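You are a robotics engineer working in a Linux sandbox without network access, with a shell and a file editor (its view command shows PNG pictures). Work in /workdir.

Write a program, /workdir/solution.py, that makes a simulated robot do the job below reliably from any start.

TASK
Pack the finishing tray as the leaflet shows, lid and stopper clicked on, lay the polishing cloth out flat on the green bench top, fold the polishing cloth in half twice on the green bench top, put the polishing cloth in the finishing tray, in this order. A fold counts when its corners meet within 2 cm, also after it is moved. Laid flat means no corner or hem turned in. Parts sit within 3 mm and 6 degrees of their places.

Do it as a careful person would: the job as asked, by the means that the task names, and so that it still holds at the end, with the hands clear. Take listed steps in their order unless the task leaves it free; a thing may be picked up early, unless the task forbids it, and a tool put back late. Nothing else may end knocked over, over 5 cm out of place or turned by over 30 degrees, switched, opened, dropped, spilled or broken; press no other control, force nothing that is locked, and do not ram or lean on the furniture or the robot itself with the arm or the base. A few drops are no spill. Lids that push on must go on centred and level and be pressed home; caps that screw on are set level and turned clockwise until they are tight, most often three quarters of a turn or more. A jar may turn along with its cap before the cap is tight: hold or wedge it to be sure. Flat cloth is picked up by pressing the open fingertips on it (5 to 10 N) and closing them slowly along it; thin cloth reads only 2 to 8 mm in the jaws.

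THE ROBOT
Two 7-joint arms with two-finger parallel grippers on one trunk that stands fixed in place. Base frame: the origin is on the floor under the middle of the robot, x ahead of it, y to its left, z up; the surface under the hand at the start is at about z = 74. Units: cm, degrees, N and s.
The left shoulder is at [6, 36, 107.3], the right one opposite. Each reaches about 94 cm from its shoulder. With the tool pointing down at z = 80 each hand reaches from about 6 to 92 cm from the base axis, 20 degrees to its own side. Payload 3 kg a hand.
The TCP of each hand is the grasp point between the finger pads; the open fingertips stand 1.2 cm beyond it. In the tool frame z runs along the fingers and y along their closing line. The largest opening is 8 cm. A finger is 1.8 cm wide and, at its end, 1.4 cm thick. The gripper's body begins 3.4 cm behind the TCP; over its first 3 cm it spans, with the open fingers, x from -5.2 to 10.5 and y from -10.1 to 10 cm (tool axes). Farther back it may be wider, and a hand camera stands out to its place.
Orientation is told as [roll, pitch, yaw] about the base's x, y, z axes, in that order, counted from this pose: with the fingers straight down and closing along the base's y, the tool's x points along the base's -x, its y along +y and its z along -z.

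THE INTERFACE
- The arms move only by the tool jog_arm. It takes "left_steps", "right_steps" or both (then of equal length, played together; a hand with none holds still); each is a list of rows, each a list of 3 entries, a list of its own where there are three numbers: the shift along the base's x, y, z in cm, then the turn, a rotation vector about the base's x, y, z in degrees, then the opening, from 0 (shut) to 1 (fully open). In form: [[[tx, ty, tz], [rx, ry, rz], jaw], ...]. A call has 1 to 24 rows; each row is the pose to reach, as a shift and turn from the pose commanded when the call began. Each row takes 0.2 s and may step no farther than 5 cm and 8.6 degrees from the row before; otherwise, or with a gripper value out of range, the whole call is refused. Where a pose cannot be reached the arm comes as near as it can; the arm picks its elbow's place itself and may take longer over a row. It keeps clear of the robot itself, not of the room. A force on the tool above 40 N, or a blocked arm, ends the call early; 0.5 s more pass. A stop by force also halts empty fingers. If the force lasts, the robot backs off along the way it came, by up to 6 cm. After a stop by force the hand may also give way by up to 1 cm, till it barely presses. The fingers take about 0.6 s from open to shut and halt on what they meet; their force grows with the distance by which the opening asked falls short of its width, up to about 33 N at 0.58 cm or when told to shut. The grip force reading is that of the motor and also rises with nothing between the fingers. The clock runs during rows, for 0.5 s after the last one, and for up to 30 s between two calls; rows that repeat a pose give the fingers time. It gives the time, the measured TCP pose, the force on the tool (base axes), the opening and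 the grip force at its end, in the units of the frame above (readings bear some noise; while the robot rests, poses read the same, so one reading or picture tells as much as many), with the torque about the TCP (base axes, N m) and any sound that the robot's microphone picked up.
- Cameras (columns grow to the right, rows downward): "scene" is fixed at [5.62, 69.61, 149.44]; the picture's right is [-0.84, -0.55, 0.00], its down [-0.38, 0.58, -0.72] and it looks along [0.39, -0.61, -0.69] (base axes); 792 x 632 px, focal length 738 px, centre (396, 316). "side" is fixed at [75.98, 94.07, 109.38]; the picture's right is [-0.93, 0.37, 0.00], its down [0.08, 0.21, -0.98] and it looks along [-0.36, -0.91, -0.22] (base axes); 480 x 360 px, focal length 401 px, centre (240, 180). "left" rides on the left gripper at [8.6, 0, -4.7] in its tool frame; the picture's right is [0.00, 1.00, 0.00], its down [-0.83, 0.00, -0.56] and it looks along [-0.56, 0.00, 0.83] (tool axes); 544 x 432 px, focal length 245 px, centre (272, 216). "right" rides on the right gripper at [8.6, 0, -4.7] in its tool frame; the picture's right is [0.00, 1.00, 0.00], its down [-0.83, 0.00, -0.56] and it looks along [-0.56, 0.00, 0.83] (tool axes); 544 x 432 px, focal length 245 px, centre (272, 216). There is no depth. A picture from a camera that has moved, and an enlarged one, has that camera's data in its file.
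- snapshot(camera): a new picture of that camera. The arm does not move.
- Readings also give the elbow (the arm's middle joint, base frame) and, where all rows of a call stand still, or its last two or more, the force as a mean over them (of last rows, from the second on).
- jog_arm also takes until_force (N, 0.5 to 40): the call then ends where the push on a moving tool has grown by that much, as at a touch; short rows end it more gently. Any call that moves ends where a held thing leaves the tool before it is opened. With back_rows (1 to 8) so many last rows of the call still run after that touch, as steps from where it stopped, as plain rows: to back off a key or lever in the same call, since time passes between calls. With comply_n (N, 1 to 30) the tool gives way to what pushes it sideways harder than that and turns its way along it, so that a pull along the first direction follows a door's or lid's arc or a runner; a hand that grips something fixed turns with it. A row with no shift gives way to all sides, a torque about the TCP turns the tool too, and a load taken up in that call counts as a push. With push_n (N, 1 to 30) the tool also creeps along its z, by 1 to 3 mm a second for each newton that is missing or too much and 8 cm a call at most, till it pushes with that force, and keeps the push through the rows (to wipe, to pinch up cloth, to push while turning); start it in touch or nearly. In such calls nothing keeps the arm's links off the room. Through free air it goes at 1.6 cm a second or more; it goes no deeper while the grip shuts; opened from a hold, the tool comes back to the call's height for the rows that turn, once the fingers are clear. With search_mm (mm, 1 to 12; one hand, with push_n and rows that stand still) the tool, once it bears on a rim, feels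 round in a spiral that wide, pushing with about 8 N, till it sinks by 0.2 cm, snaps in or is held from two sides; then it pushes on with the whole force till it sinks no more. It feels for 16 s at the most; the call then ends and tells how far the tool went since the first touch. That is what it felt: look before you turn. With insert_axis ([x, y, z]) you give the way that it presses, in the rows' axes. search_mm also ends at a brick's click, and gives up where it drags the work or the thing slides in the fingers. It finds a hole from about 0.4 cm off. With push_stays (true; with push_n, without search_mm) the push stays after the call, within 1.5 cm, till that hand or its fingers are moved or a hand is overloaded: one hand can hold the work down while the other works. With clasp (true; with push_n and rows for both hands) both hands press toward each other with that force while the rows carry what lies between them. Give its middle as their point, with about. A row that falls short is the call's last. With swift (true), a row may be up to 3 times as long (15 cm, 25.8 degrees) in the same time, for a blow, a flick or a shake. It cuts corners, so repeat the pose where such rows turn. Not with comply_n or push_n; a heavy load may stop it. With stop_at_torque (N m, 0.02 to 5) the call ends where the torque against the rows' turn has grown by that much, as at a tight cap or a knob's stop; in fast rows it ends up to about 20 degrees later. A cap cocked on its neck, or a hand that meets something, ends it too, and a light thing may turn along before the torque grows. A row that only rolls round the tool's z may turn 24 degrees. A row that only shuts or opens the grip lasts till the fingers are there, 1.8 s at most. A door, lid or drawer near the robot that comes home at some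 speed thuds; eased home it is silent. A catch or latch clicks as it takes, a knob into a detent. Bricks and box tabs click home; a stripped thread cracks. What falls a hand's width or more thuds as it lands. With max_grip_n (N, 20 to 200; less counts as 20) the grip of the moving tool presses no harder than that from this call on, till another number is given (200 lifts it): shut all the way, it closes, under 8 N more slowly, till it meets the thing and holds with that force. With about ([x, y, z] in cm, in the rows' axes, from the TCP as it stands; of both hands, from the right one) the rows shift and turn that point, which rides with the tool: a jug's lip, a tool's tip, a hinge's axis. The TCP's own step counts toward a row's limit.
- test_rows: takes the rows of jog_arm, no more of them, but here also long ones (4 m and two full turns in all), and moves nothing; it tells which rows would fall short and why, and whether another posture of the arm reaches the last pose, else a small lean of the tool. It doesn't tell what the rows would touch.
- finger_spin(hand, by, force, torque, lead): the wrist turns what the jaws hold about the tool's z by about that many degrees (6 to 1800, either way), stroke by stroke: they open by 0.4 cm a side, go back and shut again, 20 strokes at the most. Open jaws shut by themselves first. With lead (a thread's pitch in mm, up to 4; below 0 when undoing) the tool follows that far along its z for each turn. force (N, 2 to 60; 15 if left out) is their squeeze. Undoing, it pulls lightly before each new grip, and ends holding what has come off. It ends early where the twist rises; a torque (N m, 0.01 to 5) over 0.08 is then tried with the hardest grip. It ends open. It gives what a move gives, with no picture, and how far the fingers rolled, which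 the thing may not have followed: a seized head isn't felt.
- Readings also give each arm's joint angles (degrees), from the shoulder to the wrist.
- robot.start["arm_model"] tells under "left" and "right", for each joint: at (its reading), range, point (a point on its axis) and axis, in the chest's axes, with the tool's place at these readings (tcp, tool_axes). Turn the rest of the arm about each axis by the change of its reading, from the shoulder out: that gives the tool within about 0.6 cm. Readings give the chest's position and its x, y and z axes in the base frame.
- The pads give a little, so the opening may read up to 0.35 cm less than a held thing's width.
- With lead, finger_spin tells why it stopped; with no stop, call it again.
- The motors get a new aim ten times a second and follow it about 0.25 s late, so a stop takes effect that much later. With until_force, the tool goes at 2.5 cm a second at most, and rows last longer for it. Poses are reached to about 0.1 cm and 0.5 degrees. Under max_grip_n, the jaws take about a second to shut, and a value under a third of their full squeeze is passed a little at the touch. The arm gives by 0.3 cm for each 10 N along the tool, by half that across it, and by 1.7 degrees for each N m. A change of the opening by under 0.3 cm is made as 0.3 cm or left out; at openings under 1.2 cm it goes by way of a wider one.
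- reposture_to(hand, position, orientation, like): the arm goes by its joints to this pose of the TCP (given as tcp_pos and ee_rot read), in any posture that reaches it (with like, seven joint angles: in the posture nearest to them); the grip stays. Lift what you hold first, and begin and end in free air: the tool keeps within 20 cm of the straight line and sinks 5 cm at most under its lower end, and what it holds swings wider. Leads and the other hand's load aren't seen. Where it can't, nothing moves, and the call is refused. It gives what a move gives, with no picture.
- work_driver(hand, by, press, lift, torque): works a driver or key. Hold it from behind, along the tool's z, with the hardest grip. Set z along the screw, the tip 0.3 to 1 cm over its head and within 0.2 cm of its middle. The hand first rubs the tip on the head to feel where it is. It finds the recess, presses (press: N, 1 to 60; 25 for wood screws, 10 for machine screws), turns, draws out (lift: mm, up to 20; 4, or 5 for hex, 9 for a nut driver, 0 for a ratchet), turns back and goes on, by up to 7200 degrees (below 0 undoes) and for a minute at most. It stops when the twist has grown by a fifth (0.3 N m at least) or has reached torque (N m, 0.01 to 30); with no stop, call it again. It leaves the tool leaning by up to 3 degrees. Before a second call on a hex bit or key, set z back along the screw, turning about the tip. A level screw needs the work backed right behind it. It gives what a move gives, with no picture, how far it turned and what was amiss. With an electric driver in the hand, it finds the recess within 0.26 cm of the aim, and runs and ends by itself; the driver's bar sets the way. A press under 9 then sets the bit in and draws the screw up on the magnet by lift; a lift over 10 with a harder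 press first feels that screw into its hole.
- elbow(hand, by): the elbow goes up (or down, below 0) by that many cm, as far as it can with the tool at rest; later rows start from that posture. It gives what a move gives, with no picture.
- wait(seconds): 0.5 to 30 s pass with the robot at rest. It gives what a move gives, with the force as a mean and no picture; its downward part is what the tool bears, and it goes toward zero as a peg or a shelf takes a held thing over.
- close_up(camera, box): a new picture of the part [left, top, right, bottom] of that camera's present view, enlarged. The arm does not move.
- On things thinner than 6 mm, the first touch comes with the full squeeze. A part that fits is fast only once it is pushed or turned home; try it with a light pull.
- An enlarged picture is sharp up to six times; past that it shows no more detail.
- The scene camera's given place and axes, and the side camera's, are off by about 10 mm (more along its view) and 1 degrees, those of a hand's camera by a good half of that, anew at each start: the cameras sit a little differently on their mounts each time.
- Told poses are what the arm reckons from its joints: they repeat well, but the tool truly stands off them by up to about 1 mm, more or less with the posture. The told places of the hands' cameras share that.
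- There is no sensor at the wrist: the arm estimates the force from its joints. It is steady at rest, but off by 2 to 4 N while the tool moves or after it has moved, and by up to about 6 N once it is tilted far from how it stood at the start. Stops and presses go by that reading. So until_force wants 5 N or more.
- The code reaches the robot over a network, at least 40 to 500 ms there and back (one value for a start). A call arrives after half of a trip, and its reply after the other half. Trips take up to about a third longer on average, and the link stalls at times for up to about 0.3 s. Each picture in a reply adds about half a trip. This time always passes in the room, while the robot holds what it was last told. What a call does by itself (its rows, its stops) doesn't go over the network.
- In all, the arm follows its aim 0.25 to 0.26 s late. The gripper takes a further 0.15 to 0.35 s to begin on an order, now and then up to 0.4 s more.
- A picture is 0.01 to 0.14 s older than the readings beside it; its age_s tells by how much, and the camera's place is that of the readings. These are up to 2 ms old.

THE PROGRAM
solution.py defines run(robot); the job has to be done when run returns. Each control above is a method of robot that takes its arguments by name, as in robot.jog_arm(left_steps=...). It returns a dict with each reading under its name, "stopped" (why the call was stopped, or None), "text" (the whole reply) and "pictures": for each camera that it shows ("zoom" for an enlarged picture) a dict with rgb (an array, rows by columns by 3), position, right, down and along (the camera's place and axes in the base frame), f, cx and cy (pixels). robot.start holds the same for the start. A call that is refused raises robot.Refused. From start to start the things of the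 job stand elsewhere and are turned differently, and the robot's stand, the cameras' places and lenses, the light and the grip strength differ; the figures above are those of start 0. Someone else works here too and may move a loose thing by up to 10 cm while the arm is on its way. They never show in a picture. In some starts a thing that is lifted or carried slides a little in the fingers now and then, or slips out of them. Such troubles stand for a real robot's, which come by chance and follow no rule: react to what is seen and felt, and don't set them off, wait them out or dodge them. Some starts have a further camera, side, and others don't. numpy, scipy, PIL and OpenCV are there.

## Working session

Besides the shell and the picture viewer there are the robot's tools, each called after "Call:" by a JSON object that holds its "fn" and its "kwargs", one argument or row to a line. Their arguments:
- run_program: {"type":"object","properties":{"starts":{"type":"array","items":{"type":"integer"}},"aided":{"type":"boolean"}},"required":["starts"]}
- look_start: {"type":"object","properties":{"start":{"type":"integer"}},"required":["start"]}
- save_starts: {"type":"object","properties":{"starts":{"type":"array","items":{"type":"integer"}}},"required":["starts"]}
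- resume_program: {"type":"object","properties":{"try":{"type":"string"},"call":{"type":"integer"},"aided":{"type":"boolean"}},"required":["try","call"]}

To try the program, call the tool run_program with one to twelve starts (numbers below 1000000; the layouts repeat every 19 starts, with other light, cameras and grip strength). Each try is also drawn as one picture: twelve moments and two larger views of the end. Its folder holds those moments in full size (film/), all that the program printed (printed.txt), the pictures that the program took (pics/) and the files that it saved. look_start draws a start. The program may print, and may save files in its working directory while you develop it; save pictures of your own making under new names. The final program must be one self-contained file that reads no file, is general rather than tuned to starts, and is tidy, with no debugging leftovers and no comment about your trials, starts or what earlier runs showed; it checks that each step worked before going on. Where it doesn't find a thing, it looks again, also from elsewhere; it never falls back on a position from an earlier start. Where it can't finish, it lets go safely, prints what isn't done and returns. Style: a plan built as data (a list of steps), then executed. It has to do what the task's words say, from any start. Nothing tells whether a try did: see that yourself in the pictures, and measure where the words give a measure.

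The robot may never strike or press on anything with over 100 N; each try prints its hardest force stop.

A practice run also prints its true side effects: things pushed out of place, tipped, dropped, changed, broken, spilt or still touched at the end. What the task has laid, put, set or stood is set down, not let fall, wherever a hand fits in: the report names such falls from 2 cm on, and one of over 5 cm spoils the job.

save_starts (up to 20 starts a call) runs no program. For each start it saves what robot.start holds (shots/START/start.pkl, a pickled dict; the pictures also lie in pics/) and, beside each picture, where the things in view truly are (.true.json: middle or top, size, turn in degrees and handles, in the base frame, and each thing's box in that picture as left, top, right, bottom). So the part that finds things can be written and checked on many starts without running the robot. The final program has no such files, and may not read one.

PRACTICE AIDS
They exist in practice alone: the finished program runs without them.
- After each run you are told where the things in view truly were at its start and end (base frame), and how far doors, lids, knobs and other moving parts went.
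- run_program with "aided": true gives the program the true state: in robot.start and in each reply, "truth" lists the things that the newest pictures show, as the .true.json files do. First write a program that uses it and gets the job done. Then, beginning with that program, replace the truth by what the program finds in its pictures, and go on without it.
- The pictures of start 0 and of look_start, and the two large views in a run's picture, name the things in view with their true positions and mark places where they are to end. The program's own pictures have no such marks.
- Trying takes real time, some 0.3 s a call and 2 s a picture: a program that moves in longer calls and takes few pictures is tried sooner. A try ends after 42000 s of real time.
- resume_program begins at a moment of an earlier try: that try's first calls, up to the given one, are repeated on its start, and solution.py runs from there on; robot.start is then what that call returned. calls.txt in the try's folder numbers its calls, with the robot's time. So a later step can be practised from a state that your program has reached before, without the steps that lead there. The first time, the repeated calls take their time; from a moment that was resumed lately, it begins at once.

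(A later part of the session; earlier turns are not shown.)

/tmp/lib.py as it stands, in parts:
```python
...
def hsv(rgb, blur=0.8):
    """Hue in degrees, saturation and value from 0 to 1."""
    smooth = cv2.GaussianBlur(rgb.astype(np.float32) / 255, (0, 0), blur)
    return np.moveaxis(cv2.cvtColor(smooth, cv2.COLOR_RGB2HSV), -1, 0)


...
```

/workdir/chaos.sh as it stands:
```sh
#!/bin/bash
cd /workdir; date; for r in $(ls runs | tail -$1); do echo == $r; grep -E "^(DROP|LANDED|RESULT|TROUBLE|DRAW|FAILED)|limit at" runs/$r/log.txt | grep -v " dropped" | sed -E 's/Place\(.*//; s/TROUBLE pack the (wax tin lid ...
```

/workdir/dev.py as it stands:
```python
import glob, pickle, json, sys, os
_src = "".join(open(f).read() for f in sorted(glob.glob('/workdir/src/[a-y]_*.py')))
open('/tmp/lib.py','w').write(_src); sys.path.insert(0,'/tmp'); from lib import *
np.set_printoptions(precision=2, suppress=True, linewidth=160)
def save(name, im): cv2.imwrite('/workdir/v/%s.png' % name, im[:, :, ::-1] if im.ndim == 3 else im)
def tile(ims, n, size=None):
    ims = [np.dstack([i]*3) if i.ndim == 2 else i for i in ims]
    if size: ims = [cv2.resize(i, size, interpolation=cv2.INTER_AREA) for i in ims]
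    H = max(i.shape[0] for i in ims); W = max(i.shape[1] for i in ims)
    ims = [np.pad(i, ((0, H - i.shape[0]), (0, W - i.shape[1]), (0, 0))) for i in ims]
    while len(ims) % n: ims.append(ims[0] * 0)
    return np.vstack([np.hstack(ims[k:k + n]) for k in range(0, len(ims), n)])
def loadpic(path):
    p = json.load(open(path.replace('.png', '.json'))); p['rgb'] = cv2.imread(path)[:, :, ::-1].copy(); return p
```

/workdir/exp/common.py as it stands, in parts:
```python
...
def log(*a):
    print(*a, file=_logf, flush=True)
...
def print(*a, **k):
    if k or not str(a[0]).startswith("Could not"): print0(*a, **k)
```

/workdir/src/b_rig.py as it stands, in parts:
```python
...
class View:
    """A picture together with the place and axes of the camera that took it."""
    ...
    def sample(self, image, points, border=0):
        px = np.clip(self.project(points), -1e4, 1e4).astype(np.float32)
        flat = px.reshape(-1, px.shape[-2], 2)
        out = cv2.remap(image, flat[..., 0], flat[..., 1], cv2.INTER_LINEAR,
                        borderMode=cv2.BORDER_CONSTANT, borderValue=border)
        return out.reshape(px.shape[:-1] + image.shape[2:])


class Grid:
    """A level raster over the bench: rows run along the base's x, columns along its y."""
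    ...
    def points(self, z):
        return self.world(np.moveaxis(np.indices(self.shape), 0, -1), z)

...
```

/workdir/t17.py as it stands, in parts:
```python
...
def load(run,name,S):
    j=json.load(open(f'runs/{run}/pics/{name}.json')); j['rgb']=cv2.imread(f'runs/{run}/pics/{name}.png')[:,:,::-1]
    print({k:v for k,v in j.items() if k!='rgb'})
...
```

Call:
{"fn": "run_program", "kwargs": {
  "starts": [20,22,24,25,27,29,31,33],
  "aided": true
}}

```text
start 20: the program ran to its end; ended at 871 s after 452 calls; force stops 0; side effects: none; picture: runs/181_start20/film.png
truly, at the start (base frame, cm): wax tin middle [41.3, 23.8, 76.0], turned 84.0 degrees; teak oil bottle middle [25.4, 25.8, 78.1], turned 57.0 degrees; cork rubbing block middle [39.0, -2.0, 75.8], turned -123.0 degrees; wax tin lid middle [26.8, 16.2, 74.6], turned -153.0 degrees; bottle stopper middle [43.8, 13.6, 75.2], turned -78.0 degrees; polishing cloth middle [61.5, 20.0, 76.1], its own corners [[58.6, 26.5, 74.1], [51.3, 20.2, 74.1], [69.9, 16.6, 74.1], [68.8, 29.0, 74.4]], 24% lying open; green bench top top [53.5, -10.0, 74.0], turned -90.0 degrees; finishing tray top [38.5, -43.0, 74.6], turned -90.0 degrees; leaflet middle [69.6, -12.4, 87.3], turned -93.0 degrees; finishing tray middle [42.0, -43.0, 75.4], turned -90.0 degrees
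truly, at the end (base frame, cm): wax tin middle [53.2, -36.1, 77.2], turned 74.0 degrees; teak oil bottle middle [48.0, -14.0, 75.8], turned -110.0 degrees; cork rubbing block middle [52.7, -51.3, 77.0], turned -92.0 degrees; wax tin lid middle [53.2, -36.1, 79.0], turned 133.0 degrees; bottle stopper middle [43.8, 13.6, 75.2], turned -78.0 degrees; polishing cloth middle [61.5, 20.0, 76.1], its own corners [[58.6, 26.5, 74.1], [51.3, 20.2, 74.1], [69.9, 16.6, 74.1], [68.8, 29.0, 74.4]], 24% lying open; green bench top top [53.5, -10.0, 74.0], turned -90.0 degrees; finishing tray top [38.3, -43.2, 74.6], turned -92.0 degrees; finishing tray middle [41.8, -43.3, 75.4], turned -92.0 degrees; lid middle [41.0, 87.5, 115.8], turned 0.0 degrees; water bottle middle [41.0, 87.5, 105.4], turned 0.0 degrees; double groove rail middle [51.0, -75.5, 75.1], turned 0.0 degrees; double groove rail middle [44.0, -75.5, 75.1], turned 0.0 degrees; box of wood screws middle [24.0, 87.5, 97.4], turned 0.0 degrees; single groove rail middle [37.0, -75.5, 75.1], turned 0.0 degrees; leaflet middle [72.4, -83.0, 87.3], turned -90.0 degrees
['ok', 'ok', 'FAIL', '-', 'ok']

start 22: the program ran to its end; ended at 1063 s after 587 calls; force stops 1, the hardest at 66 N; side effects: none; picture: runs/181_start22/film.png
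truly, at the start (base frame, cm): wax tin middle [41.2, 6.1, 76.0], turned 160.0 degrees; teak oil bottle middle [45.6, 40.6, 78.1], turned 82.0 degrees; cork rubbing block middle [51.9, 17.8, 75.8], turned -124.0 degrees; wax tin lid middle [42.4, 29.3, 74.6], turned 56.0 degrees; bottle stopper middle [53.4, 28.2, 75.2], turned 14.0 degrees; polishing cloth middle [76.8, 24.9, 76.0], its own corners [[70.1, 29.3, 74.1], [67.7, 19.9, 74.3], [84.4, 24.3, 74.2], [84.1, 32.9, 74.7]], 23% lying open; green bench top top [63.5, -5.0, 74.0], turned -90.0 degrees; finishing tray top [48.5, -38.0, 74.6], turned -90.0 degrees; leaflet middle [79.2, -12.7, 87.3], turned -92.0 degrees
truly, at the end (base frame, cm): wax tin middle [63.1, -30.5, 77.2], turned 133.0 degrees; teak oil bottle middle [63.1, -38.2, 79.3], turned 13.0 degrees; cork rubbing block middle [52.5, -36.9, 76.4], turned -69.0 degrees; wax tin lid middle [65.8, -25.7, 76.3], turned -49.0 degrees; bottle stopper middle [41.4, -29.9, 75.8], turned 126.0 degrees; polishing cloth middle [76.8, 24.9, 76.0], its own corners [[70.1, 29.3, 74.1], [67.7, 19.9, 74.3], [84.4, 24.3, 74.2], [84.1, 32.9, 74.7]], 23% lying open; green bench top top [63.5, -5.0, 74.0], turned -90.0 degrees; finishing tray top [48.5, -38.0, 74.6], turned -90.0 degrees; finishing tray middle [52.0, -38.0, 75.4], turned -90.0 degrees; single groove rail middle [47.0, -70.5, 75.1], turned 0.0 degrees
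['ok', 'FAIL', 'ok', 'FAIL', 'FAIL']

start 24: the program ran to its end; ended at 1087 s after 635 calls; force stops 0; side effects: none; picture: runs/181_start24/film.png
truly, at the start (base frame, cm): wax tin middle [39.2, 30.2, 76.0], turned 126.0 degrees; teak oil bottle middle [44.2, 38.5, 78.1], turned -37.0 degrees; cork rubbing block middle [60.6, 13.8, 75.8], turned -179.0 degrees; wax tin lid middle [46.0, 6.1, 74.6], turned 65.0 degrees; bottle stopper middle [51.8, 19.8, 75.2], turned -143.0 degrees; polishing cloth middle [70.0, 27.8, 75.9], its own corners [[64.5, 33.4, 74.1], [60.4, 22.6, 74.3], [79.7, 29.7, 74.1], [71.3, 38.3, 74.1]], 23% lying open; green bench top top [63.5, -5.0, 74.0], turned -90.0 degrees; finishing tray top [48.5, -38.0, 74.6], turned -90.0 degrees; leaflet middle [79.3, -15.7, 87.3], turned -88.0 degrees; finishing tray middle [52.0, -38.0, 75.4], turned -90.0 degrees
truly, at the end (base frame, cm): wax tin middle [63.0, -30.9, 77.2], turned 97.0 degrees; teak oil bottle middle [52.2, -38.8, 76.5], turned -90.0 degrees; cork rubbing block middle [62.7, -46.0, 77.0], turned 89.0 degrees; wax tin lid middle [63.0, -30.9, 79.0], turned 31.0 degrees; bottle stopper middle [51.8, 19.8, 75.2], turned -143.0 degrees; polishing cloth middle [70.0, 27.8, 75.9], its own corners [[64.5, 33.4, 74.1], [60.4, 22.6, 74.3], [79.7, 29.7, 74.1], [71.3, 38.3, 74.1]], 23% lying open; green bench top top [63.5, -5.0, 74.0], turned -90.0 degrees; finishing tray top [48.2, -38.0, 74.6], turned -91.0 degrees; finishing tray middle [51.7, -38.1, 75.4], turned -91.0 degrees; double groove rail middle [61.0, -70.5, 75.1], turned 0.0 degrees; double groove rail middle [54.0, -70.5, 75.1], turned 0.0 degrees; water bottle middle [51.0, 92.5,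 105.4], turned 0.0 degrees; leaflet middle [79.3, -15.7, 87.3], turned -88.0 degrees; single groove rail middle [47.0, -70.5, 75.1], turned 0.0 degrees; leaflet middle [82.4, -78.0, 87.3], turned -90.0 degrees; single groove rail middle [40.0, -70.5, 75.1], turned 0.0 degrees
['ok', 'ok', 'FAIL', '-', 'ok']

start 25: the program ran to its end; ended at 894 s after 515 calls; force stops 0; side effects: none; picture: runs/181_start25/film.png
truly, at the start (base frame, cm): wax tin middle [42.0, 30.2, 76.0], turned -71.0 degrees; teak oil bottle middle [41.4, 37.8, 78.1], turned 163.0 degrees; cork rubbing block middle [36.2, 15.8, 75.8], turned 59.0 degrees; wax tin lid middle [27.3, 20.9, 74.6], turned -173.0 degrees; bottle stopper middle [34.4, -0.7, 75.2], turned -55.0 degrees; polishing cloth middle [62.4, 24.0, 75.8], its own corners [[57.7, 31.0, 74.1], [51.3, 23.1, 76.1], [71.3, 23.6, 74.1], [70.9, 31.0, 74.1]], 27% lying open; green bench top top [53.5, -5.0, 74.0], turned -90.0 degrees; finishing tray top [38.5, -38.0, 74.6], turned -90.0 degrees; leaflet middle [70.4, -11.2, 87.3], turned -85.0 degrees; finishing tray middle [42.0, -38.0, 75.4], turned -90.0 degrees
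truly, at the end (base frame, cm): wax tin middle [53.2, -30.5, 77.2], turned -61.0 degrees; teak oil bottle middle [53.1, -38.3, 79.3], turned 118.0 degrees; cork rubbing block middle [53.1, -45.7, 77.0], turned 90.0 degrees; wax tin lid middle [51.1, -25.3, 76.5], turned -167.0 degrees; bottle stopper middle [80.5, -50.5, 75.2], turned -90.0 degrees; polishing cloth middle [62.4, 24.0, 75.8], its own corners [[57.7, 31.0, 74.1], [51.3, 23.1, 76.1], [71.3, 23.6, 74.1], [70.9, 31.0, 74.1]], 27% lying open; green bench top top [53.5, -5.0, 74.0], turned -90.0 degrees; finishing tray top [38.5, -38.0, 74.6], turned -90.0 degrees; finishing tray middle [42.0, -38.0, 75.4], turned -90.0 degrees; double groove rail middle [51.0, -70.5, 75.1], turned 0.0 degrees; water bottle middle [41.0, 92.5, 105.4], turned 0.0 degrees; double groove rail middle [44.0, -70.5, 75.1], turned 0.0 degrees; single groove rail middle [37.0, -70.5, 75.1], turned 0.0 degrees; leaflet middle [72.4, -78.0, 87.3], turned -90.0 degrees; box of wood screws middle [24.0, 92.5, 97.4], turned 0.0 degrees; leaflet middle [70.4, -11.2, 87.3], turned -85.0 degrees
['ok', 'FAIL', 'ok', 'FAIL', 'ok']

start 27: the program ran to its end; ended at 1791 s after 921 calls; force stops 4, the hardest at 45 N; side effects: none; picture: runs/181_start27/film.png
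truly, at the start (base frame, cm): wax tin middle [36.8, -3.3, 76.0], turned -159.0 degrees; teak oil bottle middle [38.7, 8.9, 78.1], turned -121.0 degrees; cork rubbing block middle [46.9, 9.8, 75.8], turned 96.0 degrees; wax tin lid middle [31.6, 19.7, 74.6], turned -105.0 degrees; bottle stopper middle [47.7, 16.9, 75.2], turned -2.0 degrees; polishing cloth middle [68.0, 18.8, 75.9], its own corners [[63.3, 26.2, 74.1], [57.4, 18.8, 75.1], [77.2, 16.1, 74.1], [75.6, 26.0, 74.1]], 25% lying open; green bench top top [58.5, -15.0, 74.0], turned -90.0 degrees; finishing tray top [43.5, -48.0, 74.6], turned -90.0 degrees; leaflet middle [74.7, -19.3, 87.3], turned -93.0 degrees; finishing tray middle [47.0, -48.0, 75.4], turned -90.0 degrees
truly, at the end (base frame, cm): wax tin middle [58.1, -39.7, 77.2], turned -155.0 degrees; teak oil bottle middle [58.3, -47.6, 79.3], turned -128.0 degrees; cork rubbing block middle [44.6, -45.1, 76.4], turned 84.0 degrees; wax tin lid middle [51.9, -34.5, 76.4], turned -124.0 degrees; bottle stopper middle [34.7, -40.3, 75.8], turned -170.0 degrees; polishing cloth middle [68.0, 18.8, 75.9], its own corners [[63.3, 26.2, 74.1], [57.4, 18.8, 75.1], [77.2, 16.1, 74.1], [75.6, 26.0, 74.1]], 25% lying open; green bench top top [58.5, -15.0, 74.0], turned -90.0 degrees; finishing tray top [43.5, -47.3, 74.6], turned -90.0 degrees; finishing tray middle [47.0, -47.3, 75.4], turned -90.0 degrees; leaflet middle [74.7, -19.3, 87.3], turned -93.0 degrees; water bottle middle [46.0, 82.5, 105.4], turned 0.0 degrees
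['ok', 'FAIL', 'ok', 'FAIL', 'FAIL']

start 29: the program ran to its end; ended at 802 s after 482 calls; force stops 0; side effects: none; picture: runs/181_start29/film.png
truly, at the start (base frame, cm): wax tin middle [36.2, 40.7, 76.0], turned 96.0 degrees; teak oil bottle middle [27.4, 34.9, 78.1], turned 171.0 degrees; cork rubbing block middle [33.9, 2.5, 75.8], turned 162.0 degrees; wax tin lid middle [37.2, 13.6, 74.6], turned -70.0 degrees; bottle stopper middle [27.2, 15.5, 75.2], turned 50.0 degrees; polishing cloth middle [64.7, 24.9, 76.0], its own corners [[59.7, 30.5, 74.1], [53.0, 23.3, 74.5], [71.5, 25.0, 74.1], [72.9, 33.8, 74.1]], 25% lying open; green bench top top [53.5, -5.0, 74.0], turned -90.0 degrees; finishing tray top [38.5, -38.0, 74.6], turned -90.0 degrees; leaflet middle [72.4, -13.3, 87.3], turned -92.0 degrees; finishing tray middle [42.0, -38.0, 75.4], turned -90.0 degrees
truly, at the end (base frame, cm): wax tin middle [53.1, -30.5, 77.2], turned -114.0 degrees; teak oil bottle middle [27.4, 34.9, 78.1], turned 171.0 degrees; cork rubbing block middle [53.1, -46.0, 77.2], turned 17.0 degrees; wax tin lid middle [53.1, -30.5, 79.0], turned -106.0 degrees; bottle stopper middle [27.2, 15.5, 75.2], turned 50.0 degrees; polishing cloth middle [64.7, 24.9, 76.0], its own corners [[59.7, 30.5, 74.1], [53.0, 23.3, 74.5], [71.5, 25.0, 74.1], [72.9, 33.8, 74.1]], 25% lying open; green bench top top [53.5, -5.0, 74.0], turned -90.0 degrees; finishing tray top [38.5, -38.0, 74.6], turned -90.0 degrees; finishing tray middle [42.0, -38.0, 75.4], turned -90.0 degrees; leaflet middle [72.4, -13.3, 87.3], turned -92.0 degrees; double groove rail middle [44.0, -70.5, 75.1], turned 0.0 degrees
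['ok', 'ok', 'FAIL', '-', 'FAIL']

start 31: the program ran to its end; ended at 669 s after 380 calls; force stops 0; side effects: none; picture: runs/181_start31/film.png
truly, at the start (base frame, cm): wax tin middle [32.9, -5.3, 76.0], turned 95.0 degrees; teak oil bottle middle [32.7, 13.3, 78.1], turned -168.0 degrees; cork rubbing block middle [24.9, 10.2, 75.8], turned -106.0 degrees; wax tin lid middle [21.8, -0.5, 74.6], turned -54.0 degrees; bottle stopper middle [25.7, 18.1, 75.2], turned 164.0 degrees; polishing cloth middle [59.1, 15.1, 75.9], its own corners [[54.6, 22.0, 74.1], [48.0, 15.9, 74.6], [68.3, 10.0, 74.1], [66.8, 23.0, 74.1]], 24% lying open; green bench top top [48.5, -15.0, 74.0], turned -90.0 degrees; finishing tray top [33.5, -48.0, 74.6], turned -90.0 degrees; leaflet middle [67.1, -21.7, 87.3], turned -91.0 degrees; finishing tray middle [37.0, -48.0, 75.4], turned -90.0 degrees
truly, at the end (base frame, cm): wax tin middle [48.5, -39.9, 77.2], turned 4.0 degrees; teak oil bottle middle [48.6, -47.7, 79.3], turned 141.0 degrees; cork rubbing block middle [48.5, -55.3, 77.0], turned -90.0 degrees; wax tin lid middle [48.5, -39.9, 79.0], turned -93.0 degrees; bottle stopper middle [48.6, -47.7, 83.4], turned 49.0 degrees; polishing cloth middle [59.1, 15.1, 75.9], its own corners [[54.6, 22.0, 74.1], [48.0, 15.9, 74.6], [68.3, 10.0, 74.1], [66.8, 23.0, 74.1]], 24% lying open; green bench top top [48.5, -15.0, 74.0], turned -90.0 degrees; finishing tray top [33.8, -47.7, 74.6], turned -90.0 degrees; water bottle middle [36.0, 82.5, 105.4], turned 0.0 degrees; finishing tray middle [37.3, -47.6, 75.4], turned -90.0 degrees; box of wood screws middle [19.0, 82.5, 97.4], turned 0.0 degrees; double groove rail middle [46.0, -80.5, 75.1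], turned 0.0 degrees; double groove rail middle [39.0, -80.5, 75.1], turned 0.0 degrees; single groove rail middle [32.0, -80.5, 75.1], turned 0.0 degrees; leaflet middle [67.4, -88.0, 87.3], turned -90.0 degrees; leaflet middle [67.1, -21.7, 87.3], turned -91.0 degrees
['ok', 'ok', 'ok', 'ok', 'ok']

start 33: the program ran to its end; ended at 577 s after 361 calls; force stops 0; side effects: none; picture: runs/181_start33/film.png
truly, at the start (base frame, cm): wax tin middle [45.1, 26.6, 76.0], turned 66.0 degrees; teak oil bottle middle [44.7, 0.8, 78.1], turned -115.0 degrees; cork rubbing block middle [47.2, 14.4, 75.8], turned -6.0 degrees; wax tin lid middle [64.7, 3.3, 74.6], turned -106.0 degrees; bottle stopper middle [54.8, 17.4, 75.2], turned 38.0 degrees; polishing cloth middle [71.0, 27.2, 76.1], its own corners [[65.1, 31.7, 74.1], [60.6, 22.1, 74.1], [81.2, 25.7, 74.3], [74.6, 36.9, 74.1]], 23% lying open; green bench top top [68.5, -10.0, 74.0], turned -90.0 degrees; finishing tray top [53.5, -43.0, 74.6], turned -90.0 degrees; finishing tray middle [57.0, -43.0, 75.4], turned -90.0 degrees; leaflet middle [87.3, -27.1, 87.3], turned -92.0 degrees
truly, at the end (base frame, cm): wax tin middle [68.2, -35.7, 77.2], turned 30.0 degrees; teak oil bottle middle [68.2, -43.5, 79.3], turned -152.0 degrees; cork rubbing block middle [68.2, -51.0, 77.0], turned 91.0 degrees; wax tin lid middle [68.2, -35.7, 79.0], turned -137.0 degrees; bottle stopper middle [53.9, -48.3, 75.6], turned 158.0 degrees; polishing cloth middle [71.0, 27.2, 76.1], its own corners [[65.1, 31.7, 74.1], [60.6, 22.1, 74.1], [81.2, 25.7, 74.3], [74.6, 36.9, 74.1]], 23% lying open; green bench top top [68.5, -10.0, 74.0], turned -90.0 degrees; finishing tray top [53.5, -43.5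, 74.6], turned -89.0 degrees; finishing tray middle [57.0, -43.5, 75.4], turned -89.0 degrees; leaflet middle [87.3, -27.1, 87.3], turned -92.0 degrees; double groove rail middle [66.0, -75.5, 75.1], turned 0.0 degrees; water bottle middle [56.0, 87.5, 105.4], turned 0.0 degrees; double groove rail middle [59.0, -75.5, 75.1], turned 0.0 degrees; single groove rail middle [52.0, -75.5, 75.1], turned 0.0 degrees; leaflet middle [87.4, -83.0, 87.3], turned -90.0 degrees; single groove rail middle [45.0, -75.5, 75.1], turned 0.0 degrees
['ok', 'ok', 'ok', 'FAIL', 'ok']
```

```bash
cd /workdir && ./chaos.sh 8
```

```text
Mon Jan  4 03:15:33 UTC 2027
== 181_start20
DROP tin #50;LANDED tin [ 8.8 26.9] z 2.0 tilt 0;RESULT tin ok 50 [11.2  7.7] z 3.2 tilt 0
DROP lid #99;LANDED lid [11.8 29.5] z 0.6 tilt 0;RESULT lid ok 57 [11.2  7.6] z 5.0 tilt 0
DROP bottle #159;LANDED bottle [10.1 -4.1] z 4.6 tilt 90;DRAW bottle ;DRAW bottle ; ! the bottle could not be stood up; ! the bottle could not be stood up; ! the bottle could not be stood up;RESULT bottle FAIL 250 [ 5.5 29.6] z 1.8 tilt 90
DROP block #410;LANDED block [-3.2 19.7] z 1.8 tilt 0;RESULT block ok 61 [11.2 -7.5] z 3.0 tilt 0;
== 181_start22
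DROP tin #49;LANDED tin [13.4 15.8] z 2.0 tilt 0;RESULT tin ok 61 [11.1  7.6] z 3.2 tilt 0
DROP lid #112;LANDED lid [13.8 12.3] z 2.3 tilt 37; ! no hand can get at the lid; ! no hand can get at the lid; ! no hand can get at the lid;RESULT lid FAIL 57 [13.8 12.3] z 2.3 tilt 37
DROP bottle #182;LANDED bottle [3.5 0.8] z 4.7 tilt 0;RESULT bottle ok 65 [11.1 -0.2] z 5.3 tilt 0;#244  t=455 (2s) r [44.56, -32.46, 78.47] [0, 0, 9] w3.54 F[0.5, 0.2, 2.5] e2 stopped in r
DROP stopper #247;LANDED stopper [-7.5  7.6] z 1.8 tilt 0; ! the stopper left the fingers;DRAW stopper ; ! the stopper could not be picked up; ! the stopper could not be picked up;RESULT stopper FAIL 269 [-10.6   8.2] z 1.8 tilt 90
DROP block #504;LANDED block [0.5 1.1] z 2.4 tilt 0; ! the block is not in sight; ! the block is not in sight; ! the block is not in sight;RESULT block FAIL 103 [0.5 1.1] z 2.4 tilt 0;
== 181_start24
DROP tin #51;LANDED tin [12.7 24.9] z 2.0 tilt 0;RESULT tin ok 51 [11.2  7.6] z 3.2 tilt 0
DROP lid #100;LANDED lid [ 8.4 22.4] z 0.6 tilt 0;RESULT lid ok 54 [11.1  7.5] z 5.0 tilt 0
DROP bottle #169;LANDED bottle [ 0.5 -0.7] z 2.5 tilt 90; ! the bottle could not be picked up; ! the bottle could not be picked up; ! the bottle could not be picked up;RESULT bottle FAIL 397 [ 0.5 -0.6] z 2.5 tilt 90
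DROP block #565;LANDED block [ 0.1 19.5] z 1.8 tilt 0; ! the block left the fingers;RESULT block ok 99 [11.2 -7.5] z 3.0 tilt 0;
== 181_start25
DROP tin #50;LANDED tin [ 7.  25.1] z 2.0 tilt 0;RESULT tin ok 50 [11.2  7.6] z 3.2 tilt 0
DROP lid #102;LANDED lid [ 9.  12.8] z 2.5 tilt 45; ! the lid could not be picked up; ! the lid could not be picked up; ! the lid could not be picked up;RESULT lid FAIL 245 [ 9.1 12.8] z 2.5 tilt 45
DROP bottle #363;LANDED bottle [2.8 3.4] z 4.7 tilt 0;RESULT bottle ok 70 [11.1 -0.2] z 5.3 tilt 0
DROP stopper #416;LANDED stopper [ 38.5 -12.5] z 1.2 tilt 90; ! no hand can get at the stopper; ! no hand can get at the stopper; ! no hand can get at the stopper;RESULT stopper FAIL 56 [ 38.4 -12.5] z 1.2 tilt 90
DROP block #473;LANDED block [-4.  18.9] z 1.8 tilt 0;RESULT block ok 60 [11.1 -7.6] z 3.0 tilt 0;
== 181_start27
DROP tin #49;LANDED tin [10.3 18.3] z 2.0 tilt 0;RESULT tin ok 51 [11.1  7.5] z 3.2 tilt 0
DROP lid #125;LANDED lid [ 5.  12.5] z 2.6 tilt 50; ! the lid could not be picked up; ! the lid could not be picked up; ! the lid could not be picked up;RESULT lid FAIL 408 [ 5.  12.6] z 2.6 tilt 50
DROP bottle #509;LANDED bottle [-0.9  8.6] z 4.7 tilt 0;RESULT bottle ok 51 [11.2 -0.3] z 5.3 tilt 0
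DROP stopper #562;LANDED stopper [ 0.4 12.7] z 1.2 tilt 180;#581  t=1132 (2s) r [47.5, -35.38, 75.82] [0, 0, 1] w3.10 F[-0.5, 0.9, 0.5] e-3 stopped in;#610  t=1182 (2s) r [47.46, -34.87, 75.83] [0, 0, 2] w4.41 F[0.7, -2.0, 2.9] e-4 stopped i;#638  t=1231 (2s) r [47.43, -34.77, 75.83] [0, 0, 2] w4.38 F[-1.3, 0.7, 3.7] e-4 stopped i;DRAW stopper ;#681  t=1322 (1s) r [47.04, -34.29, 77.62] [0, 0, 90] w0.00 F[0.9, -0.8, 2.8] e-9 stopped ;DRAW stopper ; ! the stopper could not be picked up; ! the stopper could not be picked up; ! the stopper does not sit in its place;RESULT stopper FAIL 276 [-12.3   7.1] z 1.8 tilt 90
DROP block #838;LANDED block [-2.4  2.1] z 2.4 tilt 0; ! the block is not in sight; ! the block is not in sight; ! the block is not in sight;RESULT block FAIL 103 [-2.5  2.2] z 2.4 tilt 0;
== 181_start29
DROP tin #66;LANDED tin [10.1 11.4] z 4.8 tilt 0;DRAW tin ;DRAW tin ; ! the tin slid in the fingers;RESULT tin ok 138 [11.2  7.6] z 3.2 tilt 0
DROP lid #186;LANDED lid [14.6 20.5] z 0.6 tilt 0;RESULT lid ok 53 [11.2  7.6] z 5.0 tilt 0; ! the right hand cannot reach [30. 38. 91.]; ! the bottle is not in sight; ! the bottle is not in sight; ! the bottle is not in sight;RESULT bottle FAIL 154 [-14.4  72.9] z 4.1 tilt 0
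DROP block #396;LANDED block [ 0.2 15. ] z 2.0 tilt 90; ! the block does not sit in its place; ! the right hand cannot reach [30. 36. 87.]; ! the block is not in sight;RESULT block FAIL 103 [11.2 -7.9] z 3.2 tilt 90;
== 181_start31
DROP tin #65;LANDED tin [11.2  8.4] z 4.1 tilt 26; ! the tin does not go into its place;RESULT tin ok 92 [11.1  7.7] z 3.2 tilt 0
DROP lid #141;LANDED lid [15.8 22.9] z 0.6 tilt 0;RESULT lid ok 54 [11.3  7.7] z 5.0 tilt 0
DROP bottle #195;LANDED bottle [ 3.3 19.7] z 4.1 tilt 0;RESULT bottle ok 49 [11.2 -0.2] z 5.3 tilt 0
DROP stopper #244;LANDED stopper [15.5 19.8] z 1.2 tilt 180;RESULT stopper ok 66 [11.3 -0. ] z 9.4 tilt 0
DROP block #312;LANDED block [-6.6 50.3] z 1.8 tilt 0; ! the block left the fingers;RESULT block ok 85 [11.2 -7.7] z 3.0 tilt 0;
== 181_start33
DROP tin #50;LANDED tin [13.5 20.5] z 2.0 tilt 0;RESULT tin ok 51 [11.2  7.7] z 3.2 tilt 0
DROP lid #99;LANDED lid [ 6.5 30. ] z 0.6 tilt 0;RESULT lid ok 68 [11.3  7.7] z 5.0 tilt 0
DROP bottle #169;LANDED bottle [0.2 3.9] z 4.7 tilt 0;RESULT bottle ok 51 [11.2 -0.1] z 5.3 tilt 0
DROP stopper #218;LANDED stopper [13.6 26.4] z 1.0 tilt 61;DRAW stopper ; ! the stopper slid in the fingers;TROUBLE let go there is no room to set the stopper down; ! the stopper left the fingers; ! the stopper could not be picked up;RESULT stopper FAIL 124 [-3.1 -4.7] z 1.6 tilt 60
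DROP block #344;LANDED block [11.1 -7.7] z 3.0 tilt 0;RESULT block ok 34 [11.2 -7.6] z 3.0 tilt 0;
```

```bash
cd /workdir && cat > /tmp/v.py <<'E'
from dev import *
L=[(20,2),(22,1),(22,3),(22,4),(24,2),(25,1),(27,1),(27,3),(27,4),(29,0),(29,4),(31,0)]
ims=[]
for s,k in L:
    d=pickle.load(open(f'runs/181_start{s}/drop_{k}.pkl','rb')); im=d['views'][-1][0]['rgb'][0:300,122:442].copy()
    im=cv2.resize(im,(400,375)); cv2.putText(im,f'{s} {k}',(5,25),0,.8,(255,255,255),2); ims.append(im)
save('a',tile(ims,4))
E
PYTHONPATH=. python3 /tmp/v.py
cat > tr.sh <<'E'
#!/bin/bash
# tr.sh run "from pattern" nlines : compact trace
grep -A$3 -m1 -E "$2" /workdir/runs/$1/log.txt | grep -vE "^(tray|view_tray|DONE let|joints)" | sed -E 's/Place\(foot=array//; s/np.(float|int)(32|64)//g; s/(\.[0-9][0-9])[0-9]+/\1/g; s/ t=[0-9]+ \([0-9]+s\)//; s/ F\[[^]]*\] e-?[0-9]+//g; s/, .foot_top_z.*//; s/ +/ /g; s/[(){}\x27]//g' | grep -E "${4:-.}" | cut -c1-150
E
chmod +x tr.sh; ./tr.sh 181_start20 "LANDED teak" 130 "measured|DRAW|inhand|TROUBLE" | head -20; echo; ./tr.sh 181_start24 "LANDED teak" 60 "measured|DRAW|inhand|TROUBLE" | head -5;  echo; ./tr.sh 181_start22 "LANDED bottle st" 150 "measured|DRAW|inhand|TROUBLE|stopped" | head -14; echo; ./tr.sh 181_start33 "LANDED bottle st" 150 "measured|DRAW|inhand|TROUBLE|stopped" | head -14
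```

```text
measured teak oil bottle [ 52.65, -49.88, 78.65], yaw=113.40, tilt=90, score=0.22 centre: [51.7, -47.7, 78.6], yaw: 25.0, tilt: 90
DRAW teak oil bottle [ 52.65, -49.88, 78.65], yaw=113.40, tilt=90, score=0.22 [-0.97 -0.26 0. ] right 1.0
measured teak oil bottle [ 50.75, -52.07, 76.45], yaw=95.40, tilt=90, score=0.22 centre: [49.9, -48.1, 78.6], yaw: 22.0, tilt: 90
DRAW teak oil bottle [ 50.75, -52.07, 76.45], yaw=95.40, tilt=90, score=0.22 [-0.97 -0.26 0. ] right 1.0
measured teak oil bottle [ 43.77, -50.86, 76.45], yaw=99.74, tilt=90, score=0.23 centre: [43.5, -49.2, 76.5], yaw: -169.0, tilt: 90
measured teak oil bottle [ 42.72, -45.21, 76.45], yaw=280.68, tilt=90, score=0.35 centre: [43.5, -49.2, 76.5], yaw: -169.0, tilt: 90
inhand taken teak oil bottle [0.03 0.02 0.05] tilt 90 w 3.43
measured teak oil bottle [ 44.28, -12.51, 75.85], yaw=340.00, tilt=90, score=0.27 centre: [48.1, -13.9, 75.8], yaw: -110.0, tilt: 90
inhand taken teak oil bottle [ 0.04 -0.01 0.05] tilt 90 w 3.43
measured teak oil bottle [ 44.2 , -12.67, 75.85], yaw=340.04, tilt=90, score=0.26 centre: [48.0, -14.0, 75.8], yaw: -110.0, tilt: 90
inhand taken teak oil bottle [ 0.04 -0.01 0.05] tilt 90 w 3.43
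measured teak oil bottle [ 44.3 , -12.57, 75.85], yaw=339.53, tilt=90, score=0.27 centre: [48.1, -14.0, 75.8], yaw: -110.0, tilt: 90
inhand taken teak oil bottle [ 0.04 -0.04 0.05] tilt 90 w 3.43
measured teak oil bottle [ 44.18, -12.64, 75.85], yaw=340.30, tilt=90, score=0.27 centre: [48.0, -14.0, 75.8], yaw: -110.0, tilt: 90
inhand taken teak oil bottle [ 0.05 -0.01 0.05] tilt 90 w 3.43
TROUBLE pack the teak oil bottle the teak oil bottle could not be stood up
measured teak oil bottle [ 44.31, -12.69, 75.85], yaw=340.07, tilt=90, score=0.27 centre: [48.1, -14.0, 75.8], yaw: -110.0, tilt: 90
inhand taken teak oil bottle [0.18 0.03 0.05] tilt 90 w 3.43
measured teak oil bottle [ 44.23, -12.55, 75.85], yaw=339.90, tilt=90, score=0.27 centre: [48.0, -13.9, 75.8], yaw: -110.0, tilt: 90
inhand taken teak oil bottle [0.09 0.03 0.05] tilt 90 w 3.43

measured teak oil bottle [ 56.77, -38.72, 76.45], yaw=179.62, tilt=90, score=0.28 centre: [52.2, -38.8, 76.5], yaw: -90.0, tilt: 90
measured teak oil bottle [ 56.78, -38.73, 76.45], yaw=179.67, tilt=90, score=0.27 centre: [52.2, -38.8, 76.5], yaw: -90.0, tilt: 90
measured teak oil bottle [ 56.78, -38.76, 76.45], yaw=179.48, tilt=90, score=0.27 centre: [52.2, -38.8, 76.5], yaw: -90.0, tilt: 90
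measured teak oil bottle [ 56.78, -38.75, 76.45], yaw=179.57, tilt=90, score=0.28 centre: [52.2, -38.8, 76.5], yaw: -90.0, tilt: 90
measured teak oil bottle [ 56.78, -38.76, 76.45], yaw=179.48, tilt=90, score=0.28 centre: [52.2, -38.8, 76.5], yaw: -90.0, tilt: 90

measured bottle stopper [ 45.49, -29.03, 75.18], yaw=230.83, tilt=65, score=0.25 centre: [44.5, -30.4, 75.8], yaw: -6.0, tilt: 0
measured bottle stopper [ 45.24, -28.92, 75.18], yaw=242.21, tilt=65, score=0.25 centre: [44.5, -30.4, 75.8], yaw: -6.0, tilt: 0
inhand taken bottle stopper [ 0.57 -0.04 -0.11] tilt 0 w 2.37
#270 r [41.3, -26.17, 79.8] [0, 0, 76] w0.00 stopped in row 5 right hand: the held thing left the tool; the commanded 
TROUBLE pack the bottle stopper the bottle stopper left the fingers
measured bottle stopper [ 44.11, -30.21, 75.18], yaw=135.73, tilt=65, score=0.24 centre: [43.4, -29.4, 75.6], yaw: 6.0, tilt: 60
DRAW bottle stopper [ 44.11, -30.21, 75.18], yaw=135.73, tilt=65, score=0.24 [ 0.26 -0.97 0. ] left 1.0
#293 l [43.45, -29.78, 78.4] [0, 0, 0] w0.00 stopped in row 13 left hand: TOUCH was asked; the commanded pose now lies 
measured bottle stopper [ 39.76, -31.02, 75.18], yaw=38.59, tilt=65, score=0.20 centre: [41.4, -29.9, 75.8], yaw: 126.0, tilt: 90
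measured bottle stopper [ 39.73, -30.97, 75.18], yaw=36.76, tilt=65, score=0.20 centre: [41.4, -29.9, 75.8], yaw: 126.0, tilt: 90
measured bottle stopper None centre: [41.4, -29.9, 75.8], yaw: 126.0, tilt: 90
measured bottle stopper [ 39.71, -30.98, 75.18], yaw=36.67, tilt=65, score=0.20 centre: [41.4, -29.9, 75.8], yaw: 126.0, tilt: 90
measured bottle stopper [ 42.26, -29.14, 75.8 ], yaw=218.40, tilt=90, score=0.31 centre: [41.4, -29.9, 75.8], yaw: 126.0, tilt: 90
#345 l [40.84, -30.22, 78.04] [0, 0, -142] w4.42 stopped in row 6 left hand: TOUCH was asked; the commanded pose now lies 

measured bottle stopper [ 70.46, -15.64, 74.58], yaw=284.08, tilt=65, score=0.25 centre: [70.7, -16.7, 75.0], yaw: 9.0, tilt: 61
DRAW bottle stopper [ 70.46, -15.64, 74.58], yaw=284.08, tilt=65, score=0.25 [-1. 0. 0.] right 1.0
#236 r [70.49, -16.68, 77.78] [0, 0, 0] w0.00 stopped in row 12 right hand: TOUCH was asked; the commanded pose now lie 
measured bottle stopper [ 70.08, -15.64, 74.58], yaw=253.72, tilt=65, score=0.27 centre: [69.8, -16.7, 75.0], yaw: 11.0, tilt: 61
measured bottle stopper [ 69.93, -15.66, 74.58], yaw=256.91, tilt=65, score=0.28 centre: [69.8, -16.7, 75.0], yaw: 11.0, tilt: 61
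inhand taken bottle stopper [-0.15 0. 0.09] tilt 61 w 2.23
#257 r [48.58, -4.19, 75.66] [0, 0, 160] w2.23 stopped in row 8 right hand: TOUCH was asked; the commanded pose now lies 
measured bottle stopper [46.31, -3.34, 75.2 ], yaw=339.24, tilt=90, score=0.19 centre: [47.9, -3.9, 75.0], yaw: 95.0, tilt: 61
inhand taken bottle stopper [-0.53 -0.01 -0.18] tilt 61 w 2.23
inhand held bottle stopper [-0.55 0.06 0.11] tilt 8 w 2.23
TROUBLE pack the bottle stopper the bottle stopper slid in the fingers
#270 r [57.37, -28.35, 76.28] [0, -13, -9] w2.23 stopped in row 17 right hand: TOUCH was asked; the commanded pose now lie 
TROUBLE let go there is no room to set the bottle stopper down
measured bottle stopper [ 57.54, -28.41, 74. ], yaw=0.0, tilt=0, score=0.38 centre: [57.5, -28.4, 75.2], yaw: 126.0, tilt: 0Traceback (most recent call last):
  File "/tmp/v.py", line 1, in <module>
    from dev import *
  File "/workdir/dev.py", line 3, in <module>
    open('/tmp/lib.py','w').write(_src); sys.path.insert(0,'/tmp'); from lib import *
                                                                    ^^^^^^^^^^^^^^^^^
  File "/tmp/lib.py", line 12, in <module>
    import cv2
ModuleNotFoundError: No module named 'cv2'
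```

View /workdir/v/a.png

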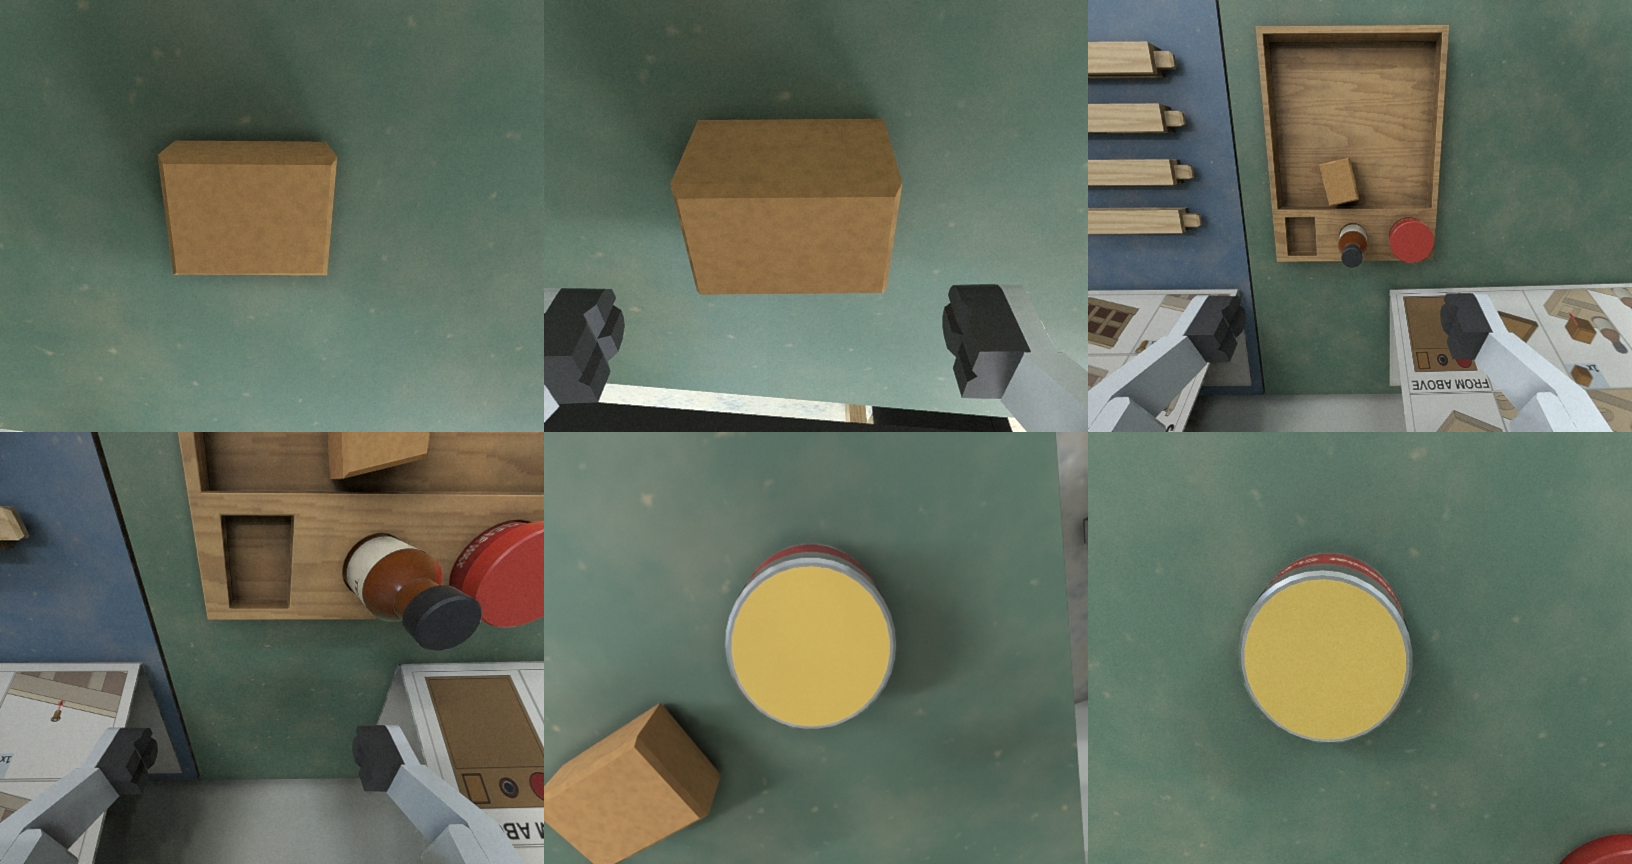

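```bash
cd /workdir && cp /tmp/v.py v1.py && python3 v1.py
```

```text
(no output)
```

View /workdir/v/a.png

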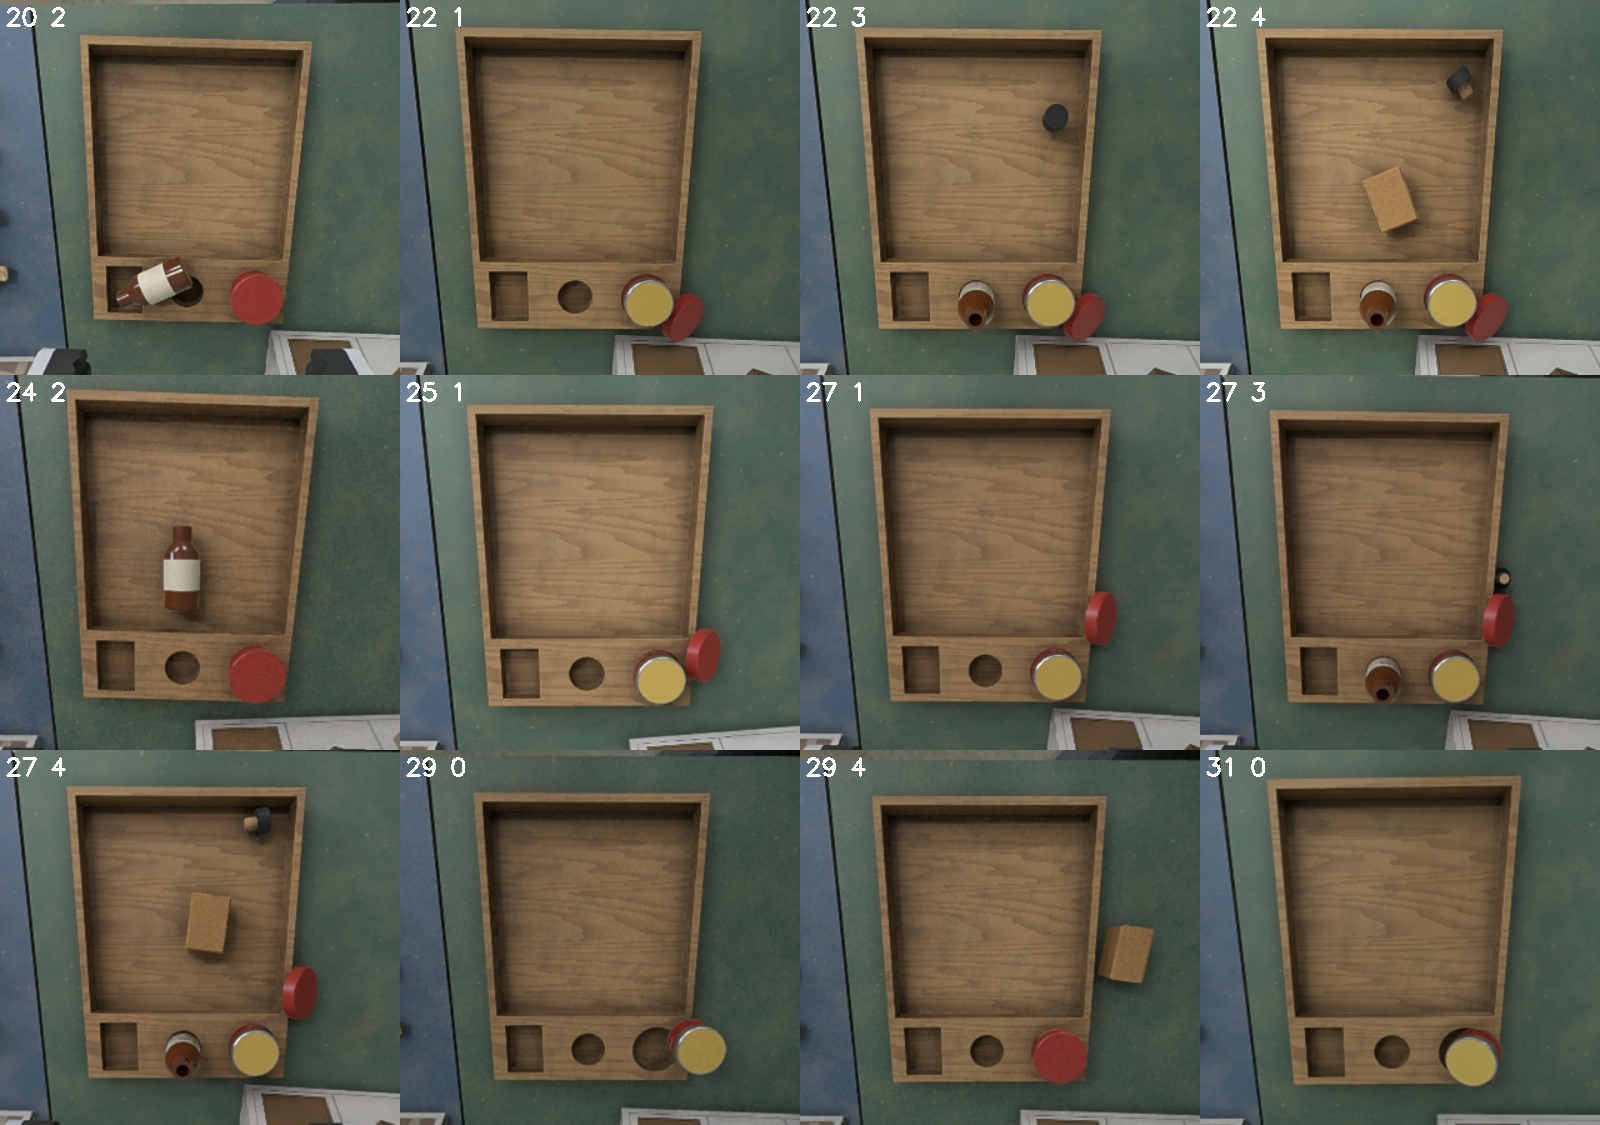

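```bash
cd /workdir && cat > v1.py <<'E'
from dev import *
L=[(22,4),(27,4),(29,4),(20,2)]
ims=[];b=[];c=[]
for s,k in L:
    d=pickle.load(open(f'runs/181_start{s}/drop_{k}.pkl','rb')); im=d['views'][-1][0]['rgb'][0:300,122:442].copy()
    h,sa,v=hsv(im,1.5)
    ims.append(im); b.append(cv2.applyColorMap((np.clip((sa-.4)/.3,0,1)*255).astype(np.uint8),cv2.COLORMAP_JET)[:,:,::-1]); c.append(cv2.applyColorMap((np.clip((h-15)/30,0,1)*255).astype(np.uint8),cv2.COLORMAP_JET)[:,:,::-1])
save('a',tile(ims+b+c,4))
for f in sorted(glob.glob('runs/181_*/drop_4.pkl')):
    d=pickle.load(open(f,'rb')); r,foot,yaw=d['views'][-1]; V=View(r,d['corr']); H=np.dstack(hsv(V.rgb,1.5))
    g=Grid(foot[:2]+[-12,-8],foot[:2]+[5,8],.25); w=V.sample(H,g.points(74.6)).reshape(-1,3)
    c=np.array(d['truth']['centre']); k=V.sample(H,Grid(c[:2]-1.2,c[:2]+1.2,.2).points(c[2]+1.8)).reshape(-1,3)
    print(f[9:16],'wood sat',np.percentile(w[:,1],[5,50,85]),'hue',np.percentile(w[:,0],[5,50,95]),'cork',np.percentile(k[:,1],[5,50,95]),np.median(k[:,0]).round(1))
E
python3 v1.py; ./tr.sh 181_start29 "RESULT wax tin lid" 14
```

```text
start20 wood sat [0.4  0.42 0.43] hue [30.62 31.73 32.58] cork [0.49 0.5  0.51] 31.2
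start22 wood sat [0.4  0.43 0.45] hue [31.18 32.39 33.85] cork [0.5 0.5 0.5] 32.7
start24 wood sat [0.24 0.43 0.45] hue [23.66 30.64 33.11] cork [0.5  0.51 0.52] 30.8
start25 wood sat [0.38 0.41 0.42] hue [30.23 31.84 32.86] cork [0.48 0.49 0.49] 31.7
start27 wood sat [0.4  0.43 0.46] hue [29.47 30.46 31.4 ] cork [0.51 0.51 0.51] 30.4
start29 wood sat [0.4  0.42 0.44] hue [30.77 31.8  32.72] cork [0.5  0.5  0.51] 31.2
start31 wood sat [0.39 0.42 0.43] hue [31.9  32.89 33.59] cork [0. 0. 0.] 0.0
start33 wood sat [0.39 0.42 0.43] hue [30.09 31.1  31.89] cork [0.51 0.51 0.51] 30.5
RESULT wax tin lid ok 53 [11.2 7.6] z 5.0 tilt 0
#224 r [48.27, -38.06, 102.65] [0, 21, 0] w7.99 head pan, tilt: [-3.1, 53.3]
#226 r [57.03, -38.3, 92.33] [0, 0, 0] w7.99 head pan, tilt: [-3.1, 53.3]
#229 r [29.84, 37.7, 92.31] [0, 0, 53] w7.99 head pan, tilt: [-3.1, 53.3]
measured teak oil bottle [27.31, 34.94, 74. ], yaw=0.0, tilt=0, score=0.37 centre: [27.4, 34.9, 78.1], yaw: 171.0, tilt: 0
#231 r [27.36, 34.94, 88.64] [0, 0, 43] w5.70 head pan, tilt: [-3.1, 53.3]
#233 r [27.36, 34.94, 88.49] [0, 0, 43] w5.70 head pan, tilt: [-3.1, 53.3]
TEXT time_s: 418.0 left_tcp_pos: [38.06, 58.01, 116.04] left_ee_rot: [0.0, 0.1, -0.4] left_wrist_force: [0.5, 0.0, -0.3] left_torque: [-0.26, 0.03, -0
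#234 r [27.36, 34.94, 88.48] [0, 0, 43] w0.00 head pan, tilt: [-3.1, 53.3]
#235 r [27.36, 34.94, 88.48] [0, 0, 43] w5.72 head pan, tilt: [-3.1, 53.3]
#236 r [27.33, 34.92, 93.87] [0, 0, 43] w5.72 head pan, tilt: [-3.1, 53.3]
#237 l [38.08, 58.01, 116.04] [0, 0, 0] w7.97 r [27.35, 34.93, 102.06] [0, 0, 43] w5.72 head pan, tilt: [-3.1, 53.3]
#238 l [51.92, 27.11, 111.99] [0, -5, 0] w7.97 r [51.95, -26.85, 112.0] [0, -5, 0] w7.99 head pan, tilt: [-3.1, 53.3]
```

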